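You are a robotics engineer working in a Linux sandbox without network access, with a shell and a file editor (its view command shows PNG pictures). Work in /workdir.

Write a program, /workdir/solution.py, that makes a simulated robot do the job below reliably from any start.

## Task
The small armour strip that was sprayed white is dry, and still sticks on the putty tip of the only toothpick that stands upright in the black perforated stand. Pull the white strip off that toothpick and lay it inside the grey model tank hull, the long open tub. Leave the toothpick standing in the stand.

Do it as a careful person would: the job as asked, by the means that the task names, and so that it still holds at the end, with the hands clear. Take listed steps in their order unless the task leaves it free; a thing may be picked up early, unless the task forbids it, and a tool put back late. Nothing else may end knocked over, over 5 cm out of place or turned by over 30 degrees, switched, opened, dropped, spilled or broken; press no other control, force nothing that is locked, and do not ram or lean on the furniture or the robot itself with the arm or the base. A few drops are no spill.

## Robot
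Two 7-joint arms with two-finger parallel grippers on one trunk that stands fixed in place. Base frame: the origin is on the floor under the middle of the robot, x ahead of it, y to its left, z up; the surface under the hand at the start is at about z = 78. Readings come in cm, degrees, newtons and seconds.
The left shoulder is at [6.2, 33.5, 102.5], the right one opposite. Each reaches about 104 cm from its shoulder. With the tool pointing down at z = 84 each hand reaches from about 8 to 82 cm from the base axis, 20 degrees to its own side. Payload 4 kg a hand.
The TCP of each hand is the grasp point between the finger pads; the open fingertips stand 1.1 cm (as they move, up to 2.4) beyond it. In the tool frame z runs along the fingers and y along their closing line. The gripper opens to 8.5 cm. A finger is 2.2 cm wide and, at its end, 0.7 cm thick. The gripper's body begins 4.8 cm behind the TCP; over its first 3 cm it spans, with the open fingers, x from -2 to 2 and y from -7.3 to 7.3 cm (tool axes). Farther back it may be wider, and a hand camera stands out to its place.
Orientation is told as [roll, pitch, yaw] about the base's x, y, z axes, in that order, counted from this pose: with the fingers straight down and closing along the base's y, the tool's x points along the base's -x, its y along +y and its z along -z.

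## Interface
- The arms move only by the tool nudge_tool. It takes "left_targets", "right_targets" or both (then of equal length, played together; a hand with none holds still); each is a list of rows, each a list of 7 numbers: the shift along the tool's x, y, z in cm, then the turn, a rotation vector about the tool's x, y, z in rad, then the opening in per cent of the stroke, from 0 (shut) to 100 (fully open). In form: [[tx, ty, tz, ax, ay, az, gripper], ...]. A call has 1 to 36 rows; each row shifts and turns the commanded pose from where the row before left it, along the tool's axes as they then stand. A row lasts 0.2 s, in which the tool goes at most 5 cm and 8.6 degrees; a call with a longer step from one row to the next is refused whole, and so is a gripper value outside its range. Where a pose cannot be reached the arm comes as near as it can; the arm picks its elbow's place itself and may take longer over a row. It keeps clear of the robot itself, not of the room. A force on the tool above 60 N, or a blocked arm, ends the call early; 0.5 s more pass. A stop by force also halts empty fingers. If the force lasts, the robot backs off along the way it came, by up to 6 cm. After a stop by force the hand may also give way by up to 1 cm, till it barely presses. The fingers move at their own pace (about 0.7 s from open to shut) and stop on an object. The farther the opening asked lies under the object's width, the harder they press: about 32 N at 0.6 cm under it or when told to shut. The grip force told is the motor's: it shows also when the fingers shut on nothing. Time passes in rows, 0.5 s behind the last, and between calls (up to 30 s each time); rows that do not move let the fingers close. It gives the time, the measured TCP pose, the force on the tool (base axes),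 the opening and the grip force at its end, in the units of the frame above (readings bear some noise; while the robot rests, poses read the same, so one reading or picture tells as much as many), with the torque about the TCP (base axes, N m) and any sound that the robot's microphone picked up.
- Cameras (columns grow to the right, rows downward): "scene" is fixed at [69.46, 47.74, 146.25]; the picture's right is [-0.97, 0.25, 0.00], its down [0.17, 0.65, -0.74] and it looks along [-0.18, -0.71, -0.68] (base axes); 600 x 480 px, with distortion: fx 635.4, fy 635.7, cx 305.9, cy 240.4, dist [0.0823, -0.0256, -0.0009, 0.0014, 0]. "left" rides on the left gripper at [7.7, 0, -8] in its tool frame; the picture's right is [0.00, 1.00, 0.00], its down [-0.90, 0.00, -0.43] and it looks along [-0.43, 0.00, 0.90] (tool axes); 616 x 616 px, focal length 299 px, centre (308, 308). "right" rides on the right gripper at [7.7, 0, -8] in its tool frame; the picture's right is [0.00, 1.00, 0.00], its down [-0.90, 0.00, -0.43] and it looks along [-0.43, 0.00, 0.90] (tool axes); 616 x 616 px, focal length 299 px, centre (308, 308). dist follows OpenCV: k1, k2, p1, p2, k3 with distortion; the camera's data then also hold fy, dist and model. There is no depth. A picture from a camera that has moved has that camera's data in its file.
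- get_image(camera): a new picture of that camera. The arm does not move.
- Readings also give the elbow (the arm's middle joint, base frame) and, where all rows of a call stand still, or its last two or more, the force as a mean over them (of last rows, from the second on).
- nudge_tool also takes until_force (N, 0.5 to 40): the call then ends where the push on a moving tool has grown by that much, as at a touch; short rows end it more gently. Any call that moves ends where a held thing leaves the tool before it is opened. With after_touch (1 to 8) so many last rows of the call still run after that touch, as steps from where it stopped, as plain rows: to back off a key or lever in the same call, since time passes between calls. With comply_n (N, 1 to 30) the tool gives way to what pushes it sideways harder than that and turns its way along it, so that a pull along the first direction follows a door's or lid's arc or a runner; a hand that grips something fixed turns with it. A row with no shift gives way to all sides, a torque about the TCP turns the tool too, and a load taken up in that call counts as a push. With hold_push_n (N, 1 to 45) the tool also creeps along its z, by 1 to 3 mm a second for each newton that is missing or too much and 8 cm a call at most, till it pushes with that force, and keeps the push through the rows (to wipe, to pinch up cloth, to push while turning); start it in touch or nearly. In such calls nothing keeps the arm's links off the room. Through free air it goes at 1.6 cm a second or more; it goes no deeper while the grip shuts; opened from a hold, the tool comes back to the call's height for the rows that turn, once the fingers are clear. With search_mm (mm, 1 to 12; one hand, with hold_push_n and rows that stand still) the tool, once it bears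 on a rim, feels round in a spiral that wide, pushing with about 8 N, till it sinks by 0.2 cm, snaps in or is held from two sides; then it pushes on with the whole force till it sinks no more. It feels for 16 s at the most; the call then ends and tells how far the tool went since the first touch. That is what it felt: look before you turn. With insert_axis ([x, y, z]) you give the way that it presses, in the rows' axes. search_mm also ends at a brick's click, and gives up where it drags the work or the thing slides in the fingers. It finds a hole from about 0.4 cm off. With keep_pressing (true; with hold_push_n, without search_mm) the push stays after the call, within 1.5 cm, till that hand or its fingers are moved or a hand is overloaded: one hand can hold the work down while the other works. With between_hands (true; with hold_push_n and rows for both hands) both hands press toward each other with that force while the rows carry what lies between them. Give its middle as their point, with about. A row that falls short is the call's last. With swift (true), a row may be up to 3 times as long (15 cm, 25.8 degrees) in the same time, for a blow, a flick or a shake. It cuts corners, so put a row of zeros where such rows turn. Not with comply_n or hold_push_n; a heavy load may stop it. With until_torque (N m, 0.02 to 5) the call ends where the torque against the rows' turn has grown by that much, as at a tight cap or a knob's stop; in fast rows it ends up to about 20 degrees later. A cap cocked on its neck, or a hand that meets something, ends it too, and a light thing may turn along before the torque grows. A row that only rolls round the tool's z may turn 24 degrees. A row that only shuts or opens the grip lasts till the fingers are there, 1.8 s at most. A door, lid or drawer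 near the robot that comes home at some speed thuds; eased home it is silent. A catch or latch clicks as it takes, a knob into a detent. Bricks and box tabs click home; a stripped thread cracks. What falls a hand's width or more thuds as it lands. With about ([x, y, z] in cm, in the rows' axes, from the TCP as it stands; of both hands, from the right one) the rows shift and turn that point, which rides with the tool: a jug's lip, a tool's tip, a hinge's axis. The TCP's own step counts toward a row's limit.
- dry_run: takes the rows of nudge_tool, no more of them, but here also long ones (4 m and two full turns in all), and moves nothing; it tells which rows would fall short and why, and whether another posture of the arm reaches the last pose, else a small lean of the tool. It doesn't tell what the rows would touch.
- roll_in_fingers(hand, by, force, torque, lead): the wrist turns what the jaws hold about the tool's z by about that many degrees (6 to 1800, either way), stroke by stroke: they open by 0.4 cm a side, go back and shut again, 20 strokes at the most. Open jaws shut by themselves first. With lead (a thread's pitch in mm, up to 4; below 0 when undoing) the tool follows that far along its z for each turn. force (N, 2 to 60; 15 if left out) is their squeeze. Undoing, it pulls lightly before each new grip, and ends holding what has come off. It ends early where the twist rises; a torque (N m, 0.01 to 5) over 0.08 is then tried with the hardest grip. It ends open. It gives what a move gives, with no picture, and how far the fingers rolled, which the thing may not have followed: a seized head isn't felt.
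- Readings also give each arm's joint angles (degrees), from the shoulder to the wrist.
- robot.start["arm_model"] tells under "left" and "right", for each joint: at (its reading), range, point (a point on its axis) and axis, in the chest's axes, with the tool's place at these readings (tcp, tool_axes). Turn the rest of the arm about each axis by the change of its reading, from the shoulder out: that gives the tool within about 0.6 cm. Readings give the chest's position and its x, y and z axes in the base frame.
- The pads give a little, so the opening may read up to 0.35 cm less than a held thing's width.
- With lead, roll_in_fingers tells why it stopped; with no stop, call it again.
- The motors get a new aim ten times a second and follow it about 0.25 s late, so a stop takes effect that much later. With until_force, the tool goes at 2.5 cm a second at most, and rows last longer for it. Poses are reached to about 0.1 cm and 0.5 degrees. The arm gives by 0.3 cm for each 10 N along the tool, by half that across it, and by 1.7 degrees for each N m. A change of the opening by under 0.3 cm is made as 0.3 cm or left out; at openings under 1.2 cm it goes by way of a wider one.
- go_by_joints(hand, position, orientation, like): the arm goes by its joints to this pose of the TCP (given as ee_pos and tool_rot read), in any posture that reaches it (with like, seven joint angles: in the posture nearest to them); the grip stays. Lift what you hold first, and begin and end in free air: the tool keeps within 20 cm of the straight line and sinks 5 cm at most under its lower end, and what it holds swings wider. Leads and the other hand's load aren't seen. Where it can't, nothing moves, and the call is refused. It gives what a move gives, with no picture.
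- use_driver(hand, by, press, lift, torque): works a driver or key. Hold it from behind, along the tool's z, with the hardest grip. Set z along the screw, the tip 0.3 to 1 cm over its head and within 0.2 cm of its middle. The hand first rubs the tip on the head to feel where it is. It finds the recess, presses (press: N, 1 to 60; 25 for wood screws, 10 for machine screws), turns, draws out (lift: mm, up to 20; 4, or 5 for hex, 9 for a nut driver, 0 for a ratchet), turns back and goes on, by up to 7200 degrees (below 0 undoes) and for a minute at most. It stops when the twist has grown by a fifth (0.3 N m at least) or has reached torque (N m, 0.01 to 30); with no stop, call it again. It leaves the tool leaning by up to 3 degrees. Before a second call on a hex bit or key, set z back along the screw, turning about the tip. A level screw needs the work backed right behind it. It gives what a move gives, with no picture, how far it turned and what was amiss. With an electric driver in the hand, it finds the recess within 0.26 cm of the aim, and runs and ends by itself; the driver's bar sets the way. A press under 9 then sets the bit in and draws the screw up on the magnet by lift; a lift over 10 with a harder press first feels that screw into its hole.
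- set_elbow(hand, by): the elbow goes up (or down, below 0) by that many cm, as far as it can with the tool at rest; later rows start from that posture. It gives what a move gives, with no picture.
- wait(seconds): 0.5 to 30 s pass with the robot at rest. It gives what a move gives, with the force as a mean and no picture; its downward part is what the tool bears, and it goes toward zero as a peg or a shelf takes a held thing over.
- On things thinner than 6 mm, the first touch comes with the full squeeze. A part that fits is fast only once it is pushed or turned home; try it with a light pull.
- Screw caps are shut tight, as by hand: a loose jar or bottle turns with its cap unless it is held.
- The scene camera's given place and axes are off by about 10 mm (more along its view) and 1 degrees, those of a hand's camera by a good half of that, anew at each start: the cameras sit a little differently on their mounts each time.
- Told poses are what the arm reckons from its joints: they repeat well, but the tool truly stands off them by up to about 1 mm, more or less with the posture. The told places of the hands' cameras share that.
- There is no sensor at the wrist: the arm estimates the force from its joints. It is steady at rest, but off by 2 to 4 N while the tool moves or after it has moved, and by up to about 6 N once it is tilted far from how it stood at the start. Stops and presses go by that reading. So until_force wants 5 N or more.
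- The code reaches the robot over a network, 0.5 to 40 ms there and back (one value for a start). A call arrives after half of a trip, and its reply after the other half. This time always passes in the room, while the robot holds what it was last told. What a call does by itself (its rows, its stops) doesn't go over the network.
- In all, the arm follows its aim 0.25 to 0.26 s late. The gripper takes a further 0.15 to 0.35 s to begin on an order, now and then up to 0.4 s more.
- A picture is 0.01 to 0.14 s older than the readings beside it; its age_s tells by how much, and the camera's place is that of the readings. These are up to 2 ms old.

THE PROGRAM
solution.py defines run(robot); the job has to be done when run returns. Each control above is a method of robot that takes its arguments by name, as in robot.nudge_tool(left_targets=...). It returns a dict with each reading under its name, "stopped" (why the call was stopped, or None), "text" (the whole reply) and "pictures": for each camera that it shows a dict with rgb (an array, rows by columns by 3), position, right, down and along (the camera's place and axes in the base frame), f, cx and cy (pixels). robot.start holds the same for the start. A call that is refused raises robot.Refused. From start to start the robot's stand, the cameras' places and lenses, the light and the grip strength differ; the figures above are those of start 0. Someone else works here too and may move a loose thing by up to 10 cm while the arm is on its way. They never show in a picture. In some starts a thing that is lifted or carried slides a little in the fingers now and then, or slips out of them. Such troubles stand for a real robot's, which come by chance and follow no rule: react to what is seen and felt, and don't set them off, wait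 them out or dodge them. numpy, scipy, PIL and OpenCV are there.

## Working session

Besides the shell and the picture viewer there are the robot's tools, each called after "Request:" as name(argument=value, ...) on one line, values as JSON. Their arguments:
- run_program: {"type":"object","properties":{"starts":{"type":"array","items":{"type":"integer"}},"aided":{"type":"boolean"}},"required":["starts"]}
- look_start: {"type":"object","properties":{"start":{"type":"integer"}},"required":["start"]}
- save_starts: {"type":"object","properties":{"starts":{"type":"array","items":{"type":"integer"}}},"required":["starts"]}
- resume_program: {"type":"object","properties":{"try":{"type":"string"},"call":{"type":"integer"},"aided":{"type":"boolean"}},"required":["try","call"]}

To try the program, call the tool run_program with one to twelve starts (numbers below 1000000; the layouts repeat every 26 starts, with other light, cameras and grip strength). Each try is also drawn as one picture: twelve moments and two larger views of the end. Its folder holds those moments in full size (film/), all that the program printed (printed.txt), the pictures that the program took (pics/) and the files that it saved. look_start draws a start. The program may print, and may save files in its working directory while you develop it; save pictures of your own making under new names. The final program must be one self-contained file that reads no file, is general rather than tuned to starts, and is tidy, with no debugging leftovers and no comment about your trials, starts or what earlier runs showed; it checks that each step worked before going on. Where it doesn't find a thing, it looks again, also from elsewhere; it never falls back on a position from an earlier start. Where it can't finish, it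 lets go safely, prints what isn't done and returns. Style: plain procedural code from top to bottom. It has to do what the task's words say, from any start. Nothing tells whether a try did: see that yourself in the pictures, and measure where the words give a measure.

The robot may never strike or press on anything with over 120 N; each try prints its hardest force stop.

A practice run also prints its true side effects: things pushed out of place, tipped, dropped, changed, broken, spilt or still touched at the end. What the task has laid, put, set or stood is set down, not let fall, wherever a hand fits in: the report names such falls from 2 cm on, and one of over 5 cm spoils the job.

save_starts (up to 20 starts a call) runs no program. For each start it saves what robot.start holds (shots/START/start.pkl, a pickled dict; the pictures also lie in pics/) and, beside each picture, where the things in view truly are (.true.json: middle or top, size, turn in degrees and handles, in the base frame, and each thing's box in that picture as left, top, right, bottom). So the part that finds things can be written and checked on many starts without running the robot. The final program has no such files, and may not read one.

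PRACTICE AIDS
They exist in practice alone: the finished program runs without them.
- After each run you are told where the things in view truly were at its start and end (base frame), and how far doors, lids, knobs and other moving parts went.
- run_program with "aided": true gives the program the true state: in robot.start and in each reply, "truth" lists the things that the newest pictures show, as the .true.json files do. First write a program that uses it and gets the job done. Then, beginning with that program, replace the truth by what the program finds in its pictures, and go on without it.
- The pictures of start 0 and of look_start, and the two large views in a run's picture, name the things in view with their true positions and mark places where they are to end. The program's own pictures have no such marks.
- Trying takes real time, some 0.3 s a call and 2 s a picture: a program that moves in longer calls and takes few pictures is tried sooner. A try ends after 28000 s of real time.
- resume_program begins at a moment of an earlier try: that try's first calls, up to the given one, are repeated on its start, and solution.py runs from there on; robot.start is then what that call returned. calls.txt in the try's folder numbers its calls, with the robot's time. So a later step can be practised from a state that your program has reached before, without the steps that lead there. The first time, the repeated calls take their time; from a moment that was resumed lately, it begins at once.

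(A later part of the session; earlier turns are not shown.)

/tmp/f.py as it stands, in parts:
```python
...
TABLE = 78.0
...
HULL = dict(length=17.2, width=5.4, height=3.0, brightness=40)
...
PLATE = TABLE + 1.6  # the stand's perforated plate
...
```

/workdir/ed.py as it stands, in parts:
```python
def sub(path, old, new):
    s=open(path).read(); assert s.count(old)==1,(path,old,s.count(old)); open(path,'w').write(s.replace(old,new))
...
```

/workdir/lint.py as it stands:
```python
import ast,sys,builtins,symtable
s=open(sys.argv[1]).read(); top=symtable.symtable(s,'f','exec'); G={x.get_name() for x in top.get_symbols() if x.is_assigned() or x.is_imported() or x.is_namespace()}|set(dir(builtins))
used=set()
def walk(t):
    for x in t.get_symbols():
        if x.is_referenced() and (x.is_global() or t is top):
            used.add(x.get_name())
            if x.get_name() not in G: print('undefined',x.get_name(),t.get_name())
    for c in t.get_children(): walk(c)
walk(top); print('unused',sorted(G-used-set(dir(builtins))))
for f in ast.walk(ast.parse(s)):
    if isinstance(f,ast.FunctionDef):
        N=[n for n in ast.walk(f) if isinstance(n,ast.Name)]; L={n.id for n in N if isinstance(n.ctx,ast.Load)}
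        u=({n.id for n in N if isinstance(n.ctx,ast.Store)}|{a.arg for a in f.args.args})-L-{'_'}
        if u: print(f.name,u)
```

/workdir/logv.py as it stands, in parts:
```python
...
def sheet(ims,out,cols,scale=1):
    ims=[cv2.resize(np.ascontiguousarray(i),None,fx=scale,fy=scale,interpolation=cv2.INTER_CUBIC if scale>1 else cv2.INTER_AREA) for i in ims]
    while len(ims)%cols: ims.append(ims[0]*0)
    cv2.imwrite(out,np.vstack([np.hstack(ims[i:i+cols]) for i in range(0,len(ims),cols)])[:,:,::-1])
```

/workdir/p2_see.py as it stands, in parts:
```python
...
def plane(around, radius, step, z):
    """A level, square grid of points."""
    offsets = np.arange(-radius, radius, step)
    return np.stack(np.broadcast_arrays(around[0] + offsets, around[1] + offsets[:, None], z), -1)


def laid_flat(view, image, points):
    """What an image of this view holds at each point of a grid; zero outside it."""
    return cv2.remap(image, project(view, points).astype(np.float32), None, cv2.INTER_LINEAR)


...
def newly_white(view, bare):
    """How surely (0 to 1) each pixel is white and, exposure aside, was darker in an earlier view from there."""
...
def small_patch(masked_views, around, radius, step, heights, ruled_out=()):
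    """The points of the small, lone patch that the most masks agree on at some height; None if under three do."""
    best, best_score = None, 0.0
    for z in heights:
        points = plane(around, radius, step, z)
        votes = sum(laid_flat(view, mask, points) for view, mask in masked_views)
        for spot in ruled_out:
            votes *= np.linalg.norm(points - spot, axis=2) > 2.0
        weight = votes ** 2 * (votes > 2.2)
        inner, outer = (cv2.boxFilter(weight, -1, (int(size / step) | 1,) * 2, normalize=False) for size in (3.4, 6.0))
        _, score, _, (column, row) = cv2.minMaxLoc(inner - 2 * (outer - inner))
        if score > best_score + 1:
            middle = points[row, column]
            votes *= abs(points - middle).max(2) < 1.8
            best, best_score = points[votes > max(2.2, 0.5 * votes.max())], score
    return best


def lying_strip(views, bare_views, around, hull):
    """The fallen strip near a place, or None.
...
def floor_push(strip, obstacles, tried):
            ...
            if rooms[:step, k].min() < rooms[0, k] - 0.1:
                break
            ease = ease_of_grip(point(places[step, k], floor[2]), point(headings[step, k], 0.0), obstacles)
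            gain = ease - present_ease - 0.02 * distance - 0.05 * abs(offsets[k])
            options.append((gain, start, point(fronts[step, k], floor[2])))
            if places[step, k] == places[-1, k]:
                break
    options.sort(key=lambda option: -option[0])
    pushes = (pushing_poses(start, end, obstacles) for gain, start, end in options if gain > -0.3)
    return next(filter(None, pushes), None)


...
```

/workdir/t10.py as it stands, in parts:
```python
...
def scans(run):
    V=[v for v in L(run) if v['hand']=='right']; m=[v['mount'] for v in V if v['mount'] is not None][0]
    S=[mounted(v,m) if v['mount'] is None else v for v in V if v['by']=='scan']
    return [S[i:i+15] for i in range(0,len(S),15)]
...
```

```bash
cd /workdir && sed -n 298,402p p2_see.py; cat mk.sh; cat dev.py; cat drop2.py; cat t10.py; cat t28.py
```

```text
    return best


def lying_strip(views, bare_views, around, hull):
    """The fallen strip near a place, or None.

    It is a newly white patch of the strip's size, else a smaller one, since the sheet's wrinkles may hide a part.
    The shine on the hull's walls doesn't count.
    """
    masked = [(view, newly_white(view, bare)) for view, bare in zip(views, bare_views)]
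    ruled_out, part = [], None
    for _ in range(4):
        rough = small_patch(masked, around, 30, 0.15, (TABLE + 0.3, TABLE + 0.8, PLATE - 0.2), ruled_out)
        if rough is None:
            break
        masked.sort(key=lambda pair: np.linalg.norm(pair[0]["eye"] - rough.mean(0)))
        patch = small_patch(masked[:9], rough.mean(0), 3.5, 0.05, np.arange(TABLE + 0.2, PLATE + 1, 0.1), ruled_out)
        ruled_out.append(rough.mean(0))
        if patch is None or patch[0, 2] > TABLE + 1.3 and is_inside(hull, patch, -1.0).any():
            continue
        corners = cv2.boxPoints(cv2.minAreaRect(patch[:, :2].astype(np.float32)))
        sides = sorted([corners[0] - corners[1], corners[2] - corners[1]], key=np.linalg.norm)
        width, length = np.linalg.norm(sides, axis=1)
        if 0.6 < length < STRIP_LENGTH + 0.5 and width < STRIP_WIDTH + 0.55:
            height = patch[0, 2] if patch[0, 2] > TABLE + 0.75 else TABLE + LYING_HEIGHT / 2
            strip = dict(centre=at_level(corners.mean(0), height), axis=at_level(sides[1] / length, 0.0), length=length)
            if length > STRIP_LENGTH - 0.5 and width > STRIP_WIDTH - 0.5:
                return strip
            part = part or strip
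    return part


def find_tub(tub, views, around, radius):
    """The tub as a colourless rectangle within radius of a point, with its middle and lengthwise direction; or None.

    Only the tub's own plan is colourless both in a top view at the rim's height and in one at the table's.
    """
    step, length, width = 0.15, tub["length"], tub["width"]
    table = plane(around, radius + length / 2 + 2, step, TABLE)
    size = table.shape[:2]
    total, count = np.zeros(size, np.float32), np.zeros(size, np.float32)
    for view in views:
        rgb = cv2.GaussianBlur(view["rgb"].astype(np.float32), (0, 0), 0.7)
        grey = np.minimum((rgb.min(2) / (rgb.max(2) + 1) - 0.62) / 0.08, (rgb.max(2) - tub["brightness"]) / 10)
        seen, value = 1, 1
        for height in (0.4, tub["height"]):
            seen = seen * laid_flat(view, clear_of_hand(view), table + height * UP)
            value = np.minimum(value, laid_flat(view, np.clip(grey, -1, 1), table + height * UP))
        total += seen * value
        count += seen
    layers = np.dstack([total / np.maximum(count, 1), count > 0])
    near = (np.linalg.norm(table[..., :2] - around[:2], axis=2) < radius).astype(np.uint8)

    def match(angle):
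        matrix = cv2.getRotationMatrix2D((size[0] / 2, size[1] / 2), angle, 1)
        turned = cv2.warpAffine(layers, matrix, size)

        def greyness(long, wide, along=0.0, across=0.0):
            box, shift = (int(long / step) | 1, int(wide / step) | 1), (round(across / step), round(along / step))
            mean = cv2.boxFilter(turned, -1, box, borderType=cv2.BORDER_CONSTANT)
            return np.roll(mean[..., 0] / np.maximum(mean[..., 1], 0.6), shift, (0, 1))

        sides = [greyness(length, 1.2, across=sign * (width / 2 + 0.6)) for sign in (-1, 1)]
        ends = [greyness(1.2, width, along=sign * (length / 2 + 0.6)) for sign in (-1, 1)]
        scores = greyness(length, width) - 0.4 * np.maximum(*sides) - 0.2 * sum(sides) - 0.1 * sum(ends)
        _, score, _, spot = cv2.minMaxLoc(scores, near)
        return (score, angle, *cv2.invertAffineTransform(matrix) @ [*spot, 1])

    angle = max(match(angle) for angle in range(0, 180, 5))[1]
    score, angle, *spot = max(match(angle + change) for change in np.arange(-3, 3.1, 0.5))
    if score < 1.15:
        return None
    return dict(tub, centre=table[0, 0] + np.append(spot, 0.0) * step, axis=turn(UP, angle)[:, 0])


def is_inside(tub, points, margin=0.25):
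    offsets = (points - tub["centre"]) @ frame(UP, tub["axis"])[:, :2]
    return (abs(offsets) < np.array([tub["length"], tub["width"]]) / 2 - margin).all(-1)


def spots_in_hull(view, hull):
    """Where the view shows something white of the strip's size on the hull's floor, short of the shiny engine."""
    spots, floor = [], dict(hull, length=0.55 * hull["length"])
    for blob in white_blobs(view):
        outline = at_height(view, blob["outline"], TABLE + 0.7)
        width, length = sorted(cv2.minAreaRect(outline[:, :2].astype(np.float32))[1])
        if abs(length - STRIP_LENGTH) < 0.5 and abs(width - STRIP_WIDTH) < 0.6 and is_inside(floor, outline.mean(0)):
            spots.append(outline.mean(0))
    return spots


def wall_points(tub):
    half = np.array([tub["length"], tub["width"]]) / 2 - 0.1
    corners = half * [(1, 1), (-1, 1), (-1, -1), (1, -1)]
    outline = np.linspace(corners, np.roll(corners, 1, 0), 40).reshape(-1, 2)
    plan = tub["centre"] + outline @ frame(UP, tub["axis"])[:, :2].T
    return np.vstack([plan + height * UP for height in np.arange(tub["height"], 0.5, -0.8)])


def top_views(views, table):
    """The logarithms of each view's colours on a grid, NaN where it doesn't show it, and their median."""
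    flats = []
    for view in views:
        flat = laid_flat(view, np.log(view["rgb"] + np.float32(50)), table)
        flat[laid_flat(view, cv2.erode(clear_of_hand(view), None, borderValue=0), table) == 0] = np.nan
cat p1_geo.py p2_see.py p3_do.py dev.py > solution.py
if [ -n "$1" ]; then echo "DROPS=$1" >> solution.py; cat drop.py >> solution.py; fi
python3 -m pyflakes solution.py 2>/dev/null | grep -v redefinition; python3 -c "import solution"


import pickle, sys
np.set_printoptions(precision=2,suppress=True,linewidth=200)
_log=[]; _look=look; _run=run; _R={}
def _P(*a): print(*a,end='; ')
def look(rig,hand):
    v=_look(rig,hand); f=sys._getframe(1)
    while f.f_code.co_name in('look_from','<listcomp>'): f=f.f_back
    _log.append(dict(v,hand=hand,t=rig['now']['t'],by=f.f_code.co_name,mount=rig['mount'].get(hand))); _R['rig']=rig; return v
_set=set_opening
def set_opening(rig,hand,w):
    _set(rig,hand,w)
    if w<2.7 and w!=PINCH_OPEN: _P(hand[0],gap(rig,hand),rig['now'][hand+'_grasp_force'])
def run(robot):
    try: _run(robot)
    finally:
        if _R['rig'].get('dev_lost') or 'lies in the hull' not in _R['rig']['state']: pickle.dump(_log,open('log.pkl','wb'))
_rf=lying_strip
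def lying_strip(*a):
    b=_rf(*a); rig=_R['rig']; rig['dev_lost']=1; print('\nt',round(rig['now']['t']),end=' ')
    _P(*((b['centre'].round(1),round(np.degrees(np.arctan2(b['axis'][1],b['axis'][0]))%180),round(float(b['length']),1)) if b else ('none',)))
    if 'truth' in rig['robot'].start:
        _P('true',[(t['centre'],t['yaw']%180) for t in rig['robot'].get_image(camera='scene')['truth'] if 'strip' in t['name']])
    return b
_fd=feel_down
def feel_down(rig,p,a):
    r=_fd(rig,p,a); _P('grip' if rig['opening']['right'] else 'push','lean',np.degrees(np.arcsin(a[2,:2])).round(),'dz',round(pose(rig,'right')[0][2]-p[2],2),r); return r
_sl=push_on_floor
def push_on_floor(rig,push):
    _P('by',(push['end']-push['start'])[:2].round(1)); _sl(rig,push)
_mv=move
def move(rig,hand,*a,**k):
    try: return _mv(rig,hand,*a,**k)
    except Slipped: _P('SLIP',pose(rig,'right')[0].round()); raise
_bn=blob_near
def blob_near(view,p,tol):
    b=_bn(view,p,tol)
    if sys._getframe(1).f_code.co_name=='lies_in_hull': print('Y' if b else 'n',end='')
    return b

_cr=carrying_route
def carrying_route(s,g,o):
    r=_cr(s,g,o)
    if len(r)>2: _R['rig']['dev_lost']=1; pickle.dump((s,g,o),open('route.pkl','wb'))
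    _P('route',*[p.round().astype(int) for p,a in r]); return r
_ft=find_tub
def find_tub(tub,views,around,radius):
    r=_ft(tub,views,around,radius)
    if not r and len(views)<9: _P('NOTUB',sys._getframe(1).f_code.co_name)
    return r

_sp=spots_in_hull
def spots_in_hull(v,h):
    r=_sp(v,h); _R['rig']['dev_lost']=1; r and _P("H",*[s[:2].round(1) for s in r]); return r

_carry=carry; _N=[NDROPS]
def carry(rig):
    if not _N[0] or not holds_strip(rig): return _carry(rig)
    _N[0]-=1
    r=np.random.default_rng(int(rig['robot'].start['pictures']['scene']['rgb'].sum())+_N[0]+SEED)
    position, axes = laying_pose(rig["hull"])
    R=[pose(rig,'right')]+_cr(pose(rig, "right"), (at_level(position, CARRY_HEIGHT), axes), rig["obstacles"])
    Ls=np.array([np.linalg.norm(a[0]-b[0]) for a,b in zip(R,R[1:])]); u=r.uniform(0,max(Ls.sum()-6,1))
    for (a,A),(b,B),l in zip(R,R[1:],Ls):
        s=min(u/l,1); move(rig,'right',a+s*(b-a),A@Rotation.from_rotvec(s*Rotation.from_matrix(A.T@B).as_rotvec()).as_matrix()); u-=l
        if u<=0: break
    _P('DROP',pose(rig,'right')[0].round()); set_opening(rig,'right',4.0); raise Slipped('hook')
exec(open('off.py').read())
import sys
def scans(run):
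    V=[v for v in L(run) if v['hand']=='right']; m=[v['mount'] for v in V if v['mount'] is not None][0]
    S=[mounted(v,m) if v['mount'] is None else v for v in V if v['by']=='scan']
    return [S[i:i+15] for i in range(0,len(S),15)]
def crop(v,P,im=None,R=30,N=150):
    q=project(v,np.array(P,float)); k=N/(2*R); M=np.array([[k,0,N/2-k*q[0]],[0,k,N/2-k*q[1]]])
    return cv2.warpAffine(v['rgb'] if im is None else im,M,(N,N),flags=cv2.INTER_LINEAR)
if __name__=='__main__':
    S=scans('034_start1'); F=S[0]; N=S[4]; masks=[newly_white(v,f) for v,f in zip(N,F)]
    rows=[]
    for P in([58.6,-55,78.3],[72.4,11.4,78.3]):
        sc=[crop(v,P,m,12).sum()/39 for v,m in zip(N,masks)]; print(np.round(sc))
        idx=np.argsort(sc)[::-1][:7]
        rows+=[crop(F[i],P) for i in idx]
        for i in idx:
            im=N[i]['rgb'].copy(); im[masks[i]>0]=(255,0,0); rows.append(crop(N[i],P,im))
    sheet(rows,'m1.png',7)
exec(open('t12.py').read().split("if __name__=='__main__':\n  ims")[0])
S=scans('050_start1'); hull=dict(HULL,centre=np.array([68,17.4,78]),axis=np.array([0,1.,0]))
s=lying_strip(S[8],S[0],np.array([70,-5,78.]),hull); print(s)
o=np.array([0,5,0.])
rig={'hull':hull,'blocked':[],'toothpick':dict(top=np.array([74.2,-21.8,84.2])+o,foot=np.array([74.8,-22,79.6])+o),'views':S[8],'bare views':S[0]}
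O=map_obstacles(rig,s); g=floor_grip(s,O,[]); print(g); print((s['centre']-g['position'])@g['axes'])
```

```bash
cd /workdir && cat p1_geo.py p2_see.py p3_do.py > solution.py && python3 lint.py solution.py; mkdir -p v5 && cp p1_geo.py p2_see.py p3_do.py v5/; cat off.py; cat t27.py; for s in 0 1 3; do echo "--- $s"; cat runs/051_start$s/printed.txt | cut -c1-400; done; ls runs | wc -l; du -sh runs; df -h . | tail -1
```

```text
unused ['run']
import pickle,time
exec(open('p1_geo.py').read()+open('p2_see.py').read())
from logv import *
np.set_printoptions(precision=2,suppress=True,linewidth=200)
RUNS=['012_start%d'%i for i in range(3)]+['013_start%d'%i for i in range(3,11)]
def mk(e):
    c=e['pic']
    return dict(rgb=c['rgb'],f=c['f'],centre=np.array([c['cx'],c['cy']])-.5,eye=np.array(c['position'],float),axes=np.column_stack([c['right'],c['down'],c['along']]),tool=e['pose'],gap=e['gap'],tag=e['tag'],cam=e['cam'],truth=e['truth'])
def views(run):
    V=[mk(e) for e in L(run)]; M={}
    for h in('left','right'): M[h]=fit_mount([v for v in V if v['cam']==h and v['gap']>8.3][:3])
    return {(v['tag'],v['cam'][0]):mounted(v,M[v['cam']]) for v in V},M
def T(v,name): return [t for t in v['truth'] if t['name']==name]
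exec(open('t10.py').read().split("if __name__")[0])
S=scans('050_start1'); rows=[]
for k,P in ((4,[68.7,-3.1,78.3]),(5,[70.5,-6.3,78.3]),(6,[70.5,-6.3,78.3]),(8,[70.5,-6.3,78.3])):
    N=S[k]; idx=np.argsort([np.linalg.norm(v['eye']-P) for v in N])[:5]
    g=plane(np.array(P),4,0.04,78.3)
    for i in idx:
        im=laid_flat(N[i],N[i]['rgb'],g).copy(); cv2.drawMarker(im,(100,100),(255,0,0),markerSize=8); rows.append(im[::-1])
sheet(rows,'m1.png',5)
--- 0
r 2.77 17.9; l 0.18 25.1; DROP [72.  5. 85.]; 
t 154 [71.4  2.3 78.2] 35 2.9; true [([71.6, 2.2, 78.2], 35.0)]; by [  1.  -11.5]; push lean [  4. -20.] dz -0.1 True; 
t 220 [71.7 -7.8 78.2] 178 2.9; true []; grip lean [ 0. -2.] dz 0.08 True; r 2.63 17.4; DROP [74.  0. 85.]; 
t 305 [73.1  0.5 78.2] 129 2.9; true [([73.3, 0.3, 78.2], 128.0)]; grip lean [12.  0.] dz 0.05 True; r 2.63 32.5; SLIP [72. -0. 85.]; 
t 380 [72.5 -0.1 78.2] 107 2.9; true [([72.7, -0.3, 78.2], 106.0)]; grip lean [8. 0.] dz 0.05 True; r 2.66 17.3; DROP [71.  5. 85.]; 
t 458 [71.9  4.5 78.2] 120 2.0; true [([71.9, 4.7, 78.2], 121.0)]; by [ 2.2 -8.2]; push lean [  7. -25.] dz -0.11 True; 
t 525 [71.5  3.8 78.2] 110 1.7; true [([71.5, 4.2, 78.2], 107.0)]; by [  0.9 -11.5]; push lean [  0. -35.] dz 0.1 True; 
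t 593 [71.5  3.5 78.2] 107 1.7; true [([71.5, 3.9, 78.2], 107.0)]; by [ 0.3 -8.5]; push lean [  4. -20.] dz -0.08 True; 
t 658 [70.7  2.7 78.2] 108 2.1; true [([70.8, 2.9, 78.2], 105.0)]; by [-1.5 -0.1]; push lean [-4. 15.] dz -0.06 True; 
t 724 [70.1  2.7 78.2] 90 1.9; true [([70.4, 2.9, 78.2], 91.0)]; by [-0.4 -1.4]; push lean [  0. -15.] dz -0.07 True; 
t 789 [69.9  2.7 78.2] 90 1.9; true [([70.2, 2.9, 78.2], 88.0)]; by [-0.7  1.3]; push lean [ 8. -5.] dz 0.0 True; 
t 854 [69.5  2.7 78.2] 79 1.8; true [([69.8, 3.0, 78.2], 78.0)]; by [-0.5  1.4]; push lean [8. 0.] dz 0.03 True; 
t 919 none; true [([69.5, 3.2, 78.2], 77.0)]; 
t 978 none; true [([69.5, 3.2, 78.2], 77.0)]; Not done: the strip isn't laid in the hull; the white strip wasn't found.
--- 1
r 2.75 18.4; l 0.2 18.3; DROP [ 72. -16.  88.]; 
t 152 [ 73.9 -19.1  79.4] 167 2.8; true []; grip lean [0. 0.] dz 0.09 True; r 2.4 0.0; r 2.15 0.2; 
t 217 [ 74.1 -18.5  79.7] 50 2.8; true []; by [ 1.4 -0.6]; push lean [ 4. -0.] dz -0.24 True; 
t 287 [ 74.8 -19.   79.3] 52 2.7; true []; by [1.5 0.2]; push lean [0. 0.] dz 0.14 True; 
t 359 [ 75.4 -18.8  79.2] 66 2.7; true []; by [1.5 0.1]; push lean [-0.  5.] dz 0.24 True; 
t 426 [ 76.3 -18.9  79.2] 77 2.8; true []; by [1.4 0.5]; push lean [-4.  5.] dz 1.13 False; 
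t 490 [ 76.3 -18.8  79.3] 78 2.7; true []; Not done: the strip isn't laid in the hull; it fell to [ 76. -19.  79.], where the hand can't get at it.
--- 3
r 2.77 17.3; l 0.2 19.8; DROP [76.  1. 85.]; 
t 156 [73.3 -1.3 80.3] 160 2.3; true [([73.8, -1.5, 78.5], 150.0)]; grip lean [12.  0.] dz -1.63 False; 
t 216 [73.2 -1.5 80.3] 151 2.4; true [([73.8, -1.5, 78.5], 150.0)]; by [-4.2 -7.4]; push lean [ -4. -15.] dz -1.54 False; 
t 280 [73.2 -1.4 80.3] 158 2.4; true [([73.8, -1.5, 78.5], 150.0)]; by [-3.2 -7.9]; push lean [ -0. -15.] dz -1.46 False; 
t 342 [73.3 -1.4 80.3] 152 2.5; true [([73.8, -1.5, 78.5], 150.0)]; by [-1.1  1. ]; push lean [ 4. 20.] dz -1.52 False; 
t 406 [73.3 -1.4 80.3] 153 2.3; true [([73.8, -1.5, 78.5], 150.0)]; by [-0.8  1.3]; push lean [ 8. -5.] dz -1.68 False; 
t 470 [73.2 -1.3 80.3] 153 2.4; true [([73.8, -1.5, 78.5], 150.0)]; Not done: the strip isn't laid in the hull; it fell to [73. -1. 80.], where the hand can't get at it.
110
8.9G	runs
/dev/vda        252G   11G   71G  14% /
```

```bash
cd /workdir && cat > t29.py <<'EOF'
exec(open('t10.py').read().split("if __name__")[0])
S=scans('051_start3'); rows=[]
P=np.array([73.8,-1.5,78.5])
N=S[1]; B=S[0]
idx=np.argsort([np.linalg.norm(v['eye']-P) for v in N])[:9]
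g=plane(np.array(P),4,0.05,78.5)
for i in idx:
    im=laid_flat(N[i],N[i]['rgb'],g).copy(); cv2.drawMarker(im,(80,80),(255,0,0),markerSize=8); rows.append(im[::-1])
for i in idx:
    m=newly_white(N[i],B[i]); im=laid_flat(N[i],np.dstack([(m*255).astype(np.uint8)]*3),g).copy(); cv2.drawMarker(im,(80,80),(255,0,0),markerSize=8); rows.append(im[::-1])
for i in idx:
    im=laid_flat(B[i],B[i]['rgb'],g).copy(); cv2.drawMarker(im,(80,80),(255,0,0),markerSize=8); rows.append(im[::-1])
    print(N[i]['eye'])
sheet(rows,'m1.png',9)
EOF
python3 t29.py
```

```text
[ 67.26  -1.54 114.67]
[ 67.78 -12.67 114.54]
[ 65.94   9.05 115.24]
[ 56.34  -1.01 114.37]
[ 56.3  -12.59 114.36]
[ 56.31  10.38 114.34]
[ 68.45 -24.02 114.2 ]
[ 64.88  19.17 115.75]
[ 56.35 -24.04 114.33]
```

View /workdir/m1.png

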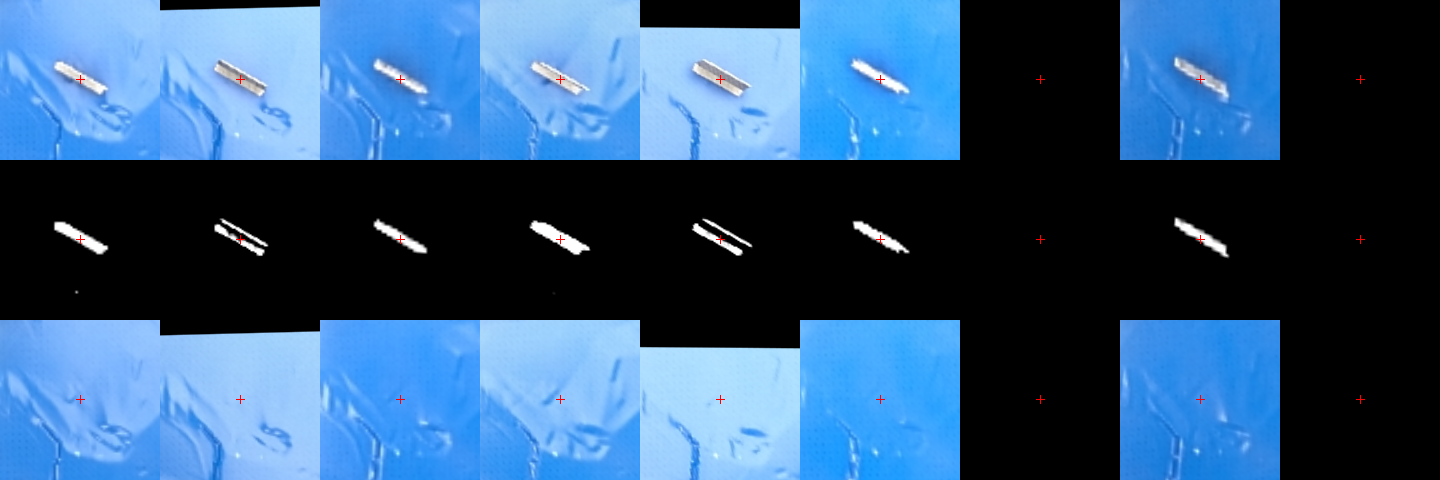

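```bash
cd /workdir && cat > t30.py <<'EOF'
exec(open('t10.py').read().split("if __name__")[0])
S=scans('051_start3')
P=np.array([73.8,-1.5,78.5])
N=S[1]; B=S[0]
masked=[(v,newly_white(v,b)) for v,b in zip(N,B)]
rough=small_patch(masked,np.array([76,1,85.]),30,0.15,(TABLE+.3,TABLE+.8,PLATE-.2)); print(rough.mean(0))
masked.sort(key=lambda pair: np.linalg.norm(pair[0]["eye"] - rough.mean(0)))
rows=[]
for z in np.arange(78.2,80.6,.2):
    pts=plane(rough.mean(0),3.5,.05,z); votes=sum(laid_flat(v,m,pts) for v,m in masked[:9]); w=votes**2*(votes>2.2)
    inner, outer = (cv2.boxFilter(w, -1, (int(size / .05) | 1,) * 2, normalize=False) for size in (3.4, 6.0))
    print(round(z,1),w.sum().round(),(inner-2*(outer-inner)).max().round(),inner.max().round())
    rows.append(np.dstack([(votes*30).astype(np.uint8)]*3)[::-1])
sheet(rows,'m1.png',6)
EOF
python3 t30.py
```

```text
[73.73 -1.39 78.3 ]
78.2 18437.0 18437.0 18437.0
78.4 17834.0 17834.0 17834.0
78.6 16356.0 16356.0 16356.0
78.8 14942.0 14942.0 14942.0
79.0 13242.0 13242.0 13242.0
79.2 10638.0 10638.0 10638.0
79.4 7861.0 7861.0 7861.0
79.6 5744.0 5744.0 5744.0
79.8 4335.0 4335.0 4335.0
80.0 3217.0 3217.0 3217.0
80.2 1646.0 1646.0 1646.0
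80.4 767.0 767.0 767.0
```

```bash
cd /workdir && cat >> t30.py <<'EOF'
patch = small_patch(masked[:9], rough.mean(0), 3.5, 0.05, np.arange(TABLE + 0.2, PLATE + 1, 0.1), [])
print(patch.mean(0), cv2.minAreaRect(patch[:, :2].astype(np.float32)))
EOF
python3 t30.py | tail -1; cat ed.py; ls runs/*/log.pkl
```

```text
[73.81 -1.44 78.2 ] ((73.80704498291016, -1.4254472255706787), (0.4589291512966156, 2.8652021884918213), 60.2551155090332)
def sub(path, old, new):
    s=open(path).read(); assert s.count(old)==1,(path,old,s.count(old)); open(path,'w').write(s.replace(old,new))
def cut(path, a, b, new):
    s=open(path).read(); i=s.index(a); j=s.index(b,i) if b else len(s); open(path,'w').write(s[:i]+new+s[j:])
runs/003_start0/log.pkl
runs/004_start0/log.pkl
runs/005_start0/log.pkl
runs/007_start0/log.pkl
runs/008_start0/log.pkl
runs/009_start0/log.pkl
runs/010_start0/log.pkl
runs/011_start0/log.pkl
runs/012_start0/log.pkl
runs/012_start1/log.pkl
runs/012_start2/log.pkl
runs/013_start10/log.pkl
runs/013_start3/log.pkl
runs/013_start4/log.pkl
runs/013_start5/log.pkl
runs/013_start6/log.pkl
runs/013_start7/log.pkl
runs/013_start8/log.pkl
runs/013_start9/log.pkl
runs/014_start0/log.pkl
runs/014_start1/log.pkl
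runs/014_start2/log.pkl
runs/015_start6/log.pkl
runs/015_start9/log.pkl
runs/016_start11/log.pkl
runs/016_start12/log.pkl
runs/016_start13/log.pkl
runs/016_start14/log.pkl
runs/016_start15/log.pkl
runs/016_start16/log.pkl
runs/016_start17/log.pkl
runs/016_start9/log.pkl
runs/018_start17/log.pkl
runs/019_start17/log.pkl
runs/020_start17/log.pkl
runs/022_start17/log.pkl
runs/024_start17/log.pkl
runs/027_start11/log.pkl
runs/027_start9/log.pkl
runs/028_start0/log.pkl
runs/029_start0/log.pkl
runs/030_start0/log.pkl
runs/032_start0/log.pkl
runs/034_start1/log.pkl
runs/034_start2/log.pkl
runs/036_start2/log.pkl
runs/036_start9/log.pkl
runs/037_start0/log.pkl
runs/037_start4/log.pkl
runs/038_start4/log.pkl
runs/039_start4/log.pkl
runs/040_start3/log.pkl
runs/040_start7/log.pkl
runs/041_start0/log.pkl
runs/042_start6/log.pkl
runs/042_start9/log.pkl
runs/043_start3/log.pkl
runs/043_start4/log.pkl
runs/043_start9/log.pkl
runs/044_start5/log.pkl
runs/044_start7/log.pkl
runs/044_start9/log.pkl
runs/045_start25/log.pkl
runs/045_start29/log.pkl
runs/049_start23/log.pkl
runs/050_start1/log.pkl
runs/050_start23/log.pkl
runs/051_start0/log.pkl
runs/051_start1/log.pkl
runs/051_start3/log.pkl
runs/051_start4/log.pkl
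runs/051_start5/log.pkl
runs/051_start8/log.pkl
```

```bash
cd /workdir && python3 - <<'EOF'
from ed import *
sub('p2_see.py',"votes *= np.linalg.norm(points - spot, axis=2) > 2.0","votes *= np.linalg.norm((points - spot)[..., :2], axis=2) > 2.0")
EOF
cat > t31.py <<'EOF'
exec(open('t10.py').read().split("if __name__")[0])
S=scans('051_start3'); hull=dict(HULL,centre=np.array([68,12.4,78]),axis=np.array([0,1.,0]))
print(lying_strip(S[1],S[0],np.array([76,1,85.]),hull))
S=scans('051_start1'); rows=[]
P=np.array([74,-17.5,79.5])
for k in (1,2,3):
    N=S[k]
    idx=np.argsort([np.linalg.norm(v['eye']-P) for v in N])[:4]
    g=plane(np.array(P),7,0.05,79.5)
    for i in idx:
        im=laid_flat(N[i],N[i]['rgb'],g).copy(); cv2.drawMarker(im,(140,140),(255,0,0),markerSize=8); rows.append(im[::-1])
sheet(rows,'m1.png',4)
EOF
python3 t31.py
```

```text
{'centre': array([73.81, -1.43, 78.2 ]), 'axis': array([-0.87,  0.5 ,  0.  ]), 'length': np.float32(2.865197)}
```

View /workdir/m1.png

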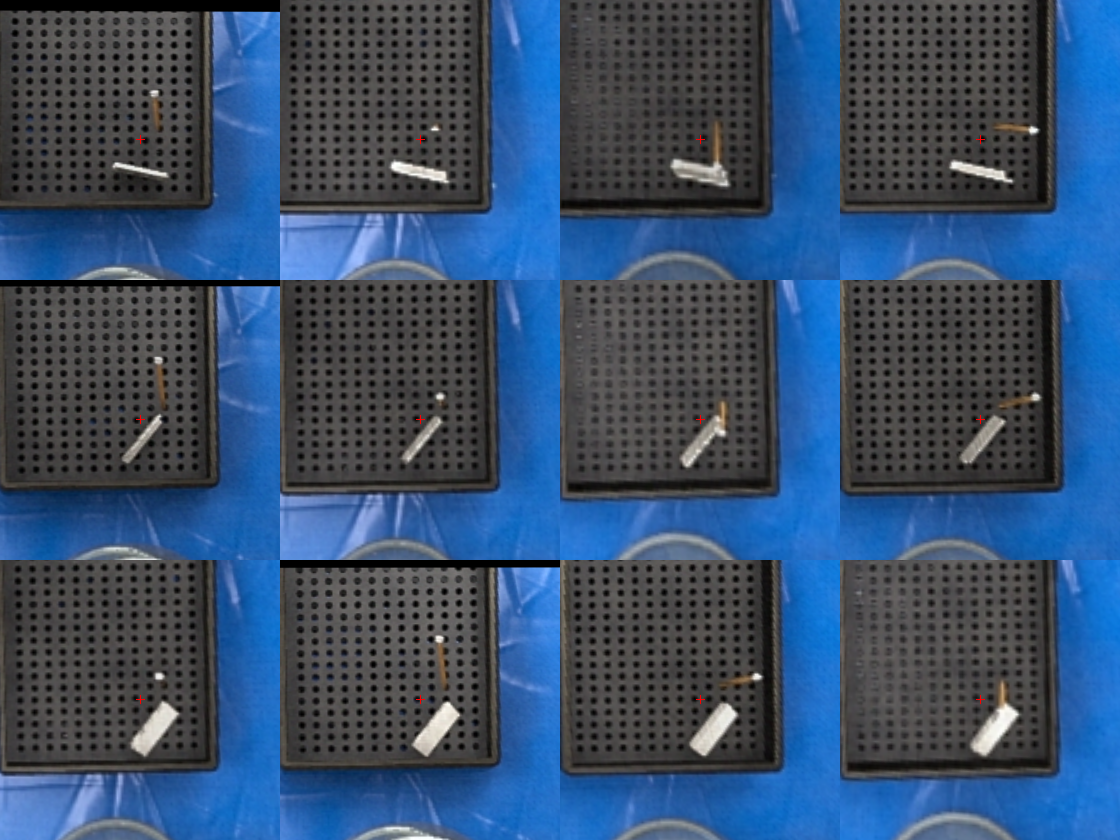

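```bash
cd /workdir && cat t17.py
```

```text
import os; os.environ['OMP_NUM_THREADS']='1'; os.environ['OPENBLAS_NUM_THREADS']='1'
exec(open('t12.py').read().split("if __name__=='__main__':\n  ims")[0])
cv2.setNumThreads(0)
from multiprocessing import Pool
run,off=WORLDS[int(sys.argv[1])]
O0,rig,bg,o=world(run,off); S=scans(run)[0]
stand=find_tub(STAND,nearest(S,rig['toothpick']['foot'],9),rig['toothpick']['foot'],9); hull=rig['hull']
LOW=np.vstack([low_things(S,np.array([x,y,78.])+o) for x,y in((62,-28),(63.5,-8),(76,-8),(76,12),(61,10),(80,-24))]); LOW=LOW[np.unique(np.round(LOW/0.3),axis=0,return_index=True)[1]]
for tub in(stand,hull): LOW=LOW[~is_inside(tub,LOW,-1.0)]
O=np.vstack([O0,with_margin(LOW,0.15)])
def job(k):
    r=np.random.default_rng(k)
    while True:
        c=np.array([r.uniform(61.5,82),r.uniform(-28,20),78.2])+o; ax=turn(UP,r.uniform(0,180))[:,0]
        if is_inside(stand,c): c[2]=79.5
        if is_inside(hull,c): continue
        if np.linalg.norm(O[O[:,2]<82.5,None,:2]-(c+np.outer([-1,0,1],ax))[:,:2],axis=2).min()>0.6: break
    s=dict(centre=c,axis=ax,length=2.8); way=[s]; tried=[]; t=time.time()
    for n in range(6):
        ob=O[np.linalg.norm(O[:,:2]-s['centre'][:2],axis=1)<25]
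        g=floor_grip(s,ob,[])
        if g: return way,round(np.degrees(np.arccos(-g['axes'][2,2]))),time.time()-t
        p=floor_push(s,ob,tried)
        if not p: break
        tried.append(p['spot']); d=complex(*(p['end']-p['start'])[:2]); f=d/abs(d)
        P,H=simulate_pushes(s,complex(*p['spot'][:2])+f*np.arange(0,abs(d),0.05)[:,None]+0.15*r.normal()*1j*f,np.array([f]))
        h=H[-1,0]*np.exp(0.15j*r.normal()); s=dict(s,centre=np.array([P[-1,0].real,P[-1,0].imag,c[2]]),axis=np.array([h.real,h.imag,0])); way.append(s)
    return way,None,time.time()-t
with Pool(2) as P: R=P.map(job,range(int(sys.argv[2])),1)
print('pushes',np.bincount([len(w)-1 for w,l,t in R if l is not None]),'stuck',sum(l is None for w,l,t in R),'leans/5',np.bincount([l//5 for w,l,t in R if l is not None]),'t',np.percentile([t for w,l,t in R],[50,90,100]))
around=np.array([68,-4.])+o[:2]; im=np.full((1000,1000,3),60,np.uint8)
im=draw(im,O[:,:3],around,35,0.07)[::-1].copy()
q=lambda p:tuple(((p[:2]-around+35)/0.07).astype(int).tolist())
for w,l,t in R:
    s=w[0]; cv2.line(im,q(s['centre']-s['axis']*1.2),q(s['centre']+s['axis']*1.2),(255,0,255) if l is None else (80,160,255) if len(w)>1 else (0,255,0) if l<11 else (0,130,0),3)
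    for a,b in zip(w,w[1:]): cv2.line(im,q(a['centre']),q(b['centre']),(200,200,200),1)
sheet([im[::-1,200:800]],'m1.png',1,1)
```

```bash
cd /workdir && grep -n WORLDS t12.py | head -2; time python3 t17.py 0 120; sed -i 's/if gain > -0.3)/if gain > -0.05)/' p2_see.py; time python3 t17.py 0 120; sed -i 's/if gain > -0.05)/if gain > -0.3)/' p2_see.py
```

```text
12:WORLDS=[('032_start0',(0,0)),('034_start1',(0,5)),('034_start2',(-5,5))]
22:  for run,off in WORLDS:
pushes [55 35  4  1] stuck 25 leans/5 [31 12 14  6 12  9  7  4] t [ 1.95 13.47 35.03]
pushes [55 35  4  1] stuck 25 leans/5 [31 12 14  6 12  9  7  4] t [ 1.79  9.23 31.58]
real	4m8.976s
user	7m57.542s
sys	0m0.936s

real	3m17.111s
user	6m17.118s
sys	0m0.849s
```

```bash
cd /workdir && sed -i 's/if gain > -0.3)/if gain > 0)/' p2_see.py; time python3 t17.py 0 120
```

```text
pushes [55 35  4  1] stuck 25 leans/5 [31 12 14  6 12  9  7  4] t [ 1.86  8.56 19.49]
real	3m5.191s
user	5m51.316s
sys	0m0.689s
```

View /workdir/m1.png

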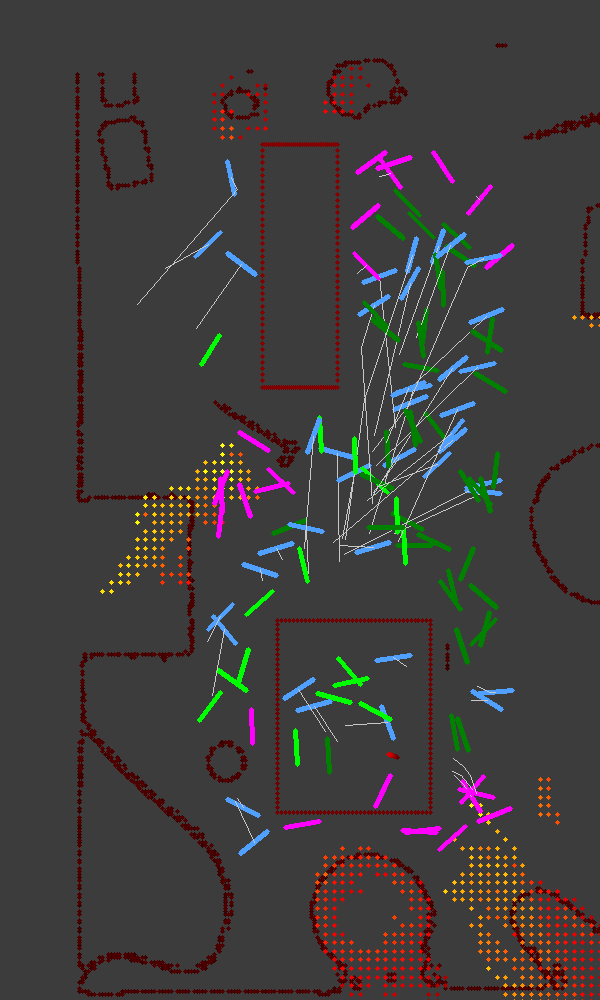

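```bash
cd /workdir && bash mk.sh; (echo "NDROPS=2;SEED=11"; cat drop2.py) >> solution.py; python3 -c "import solution"
```

```text
(no output)
```

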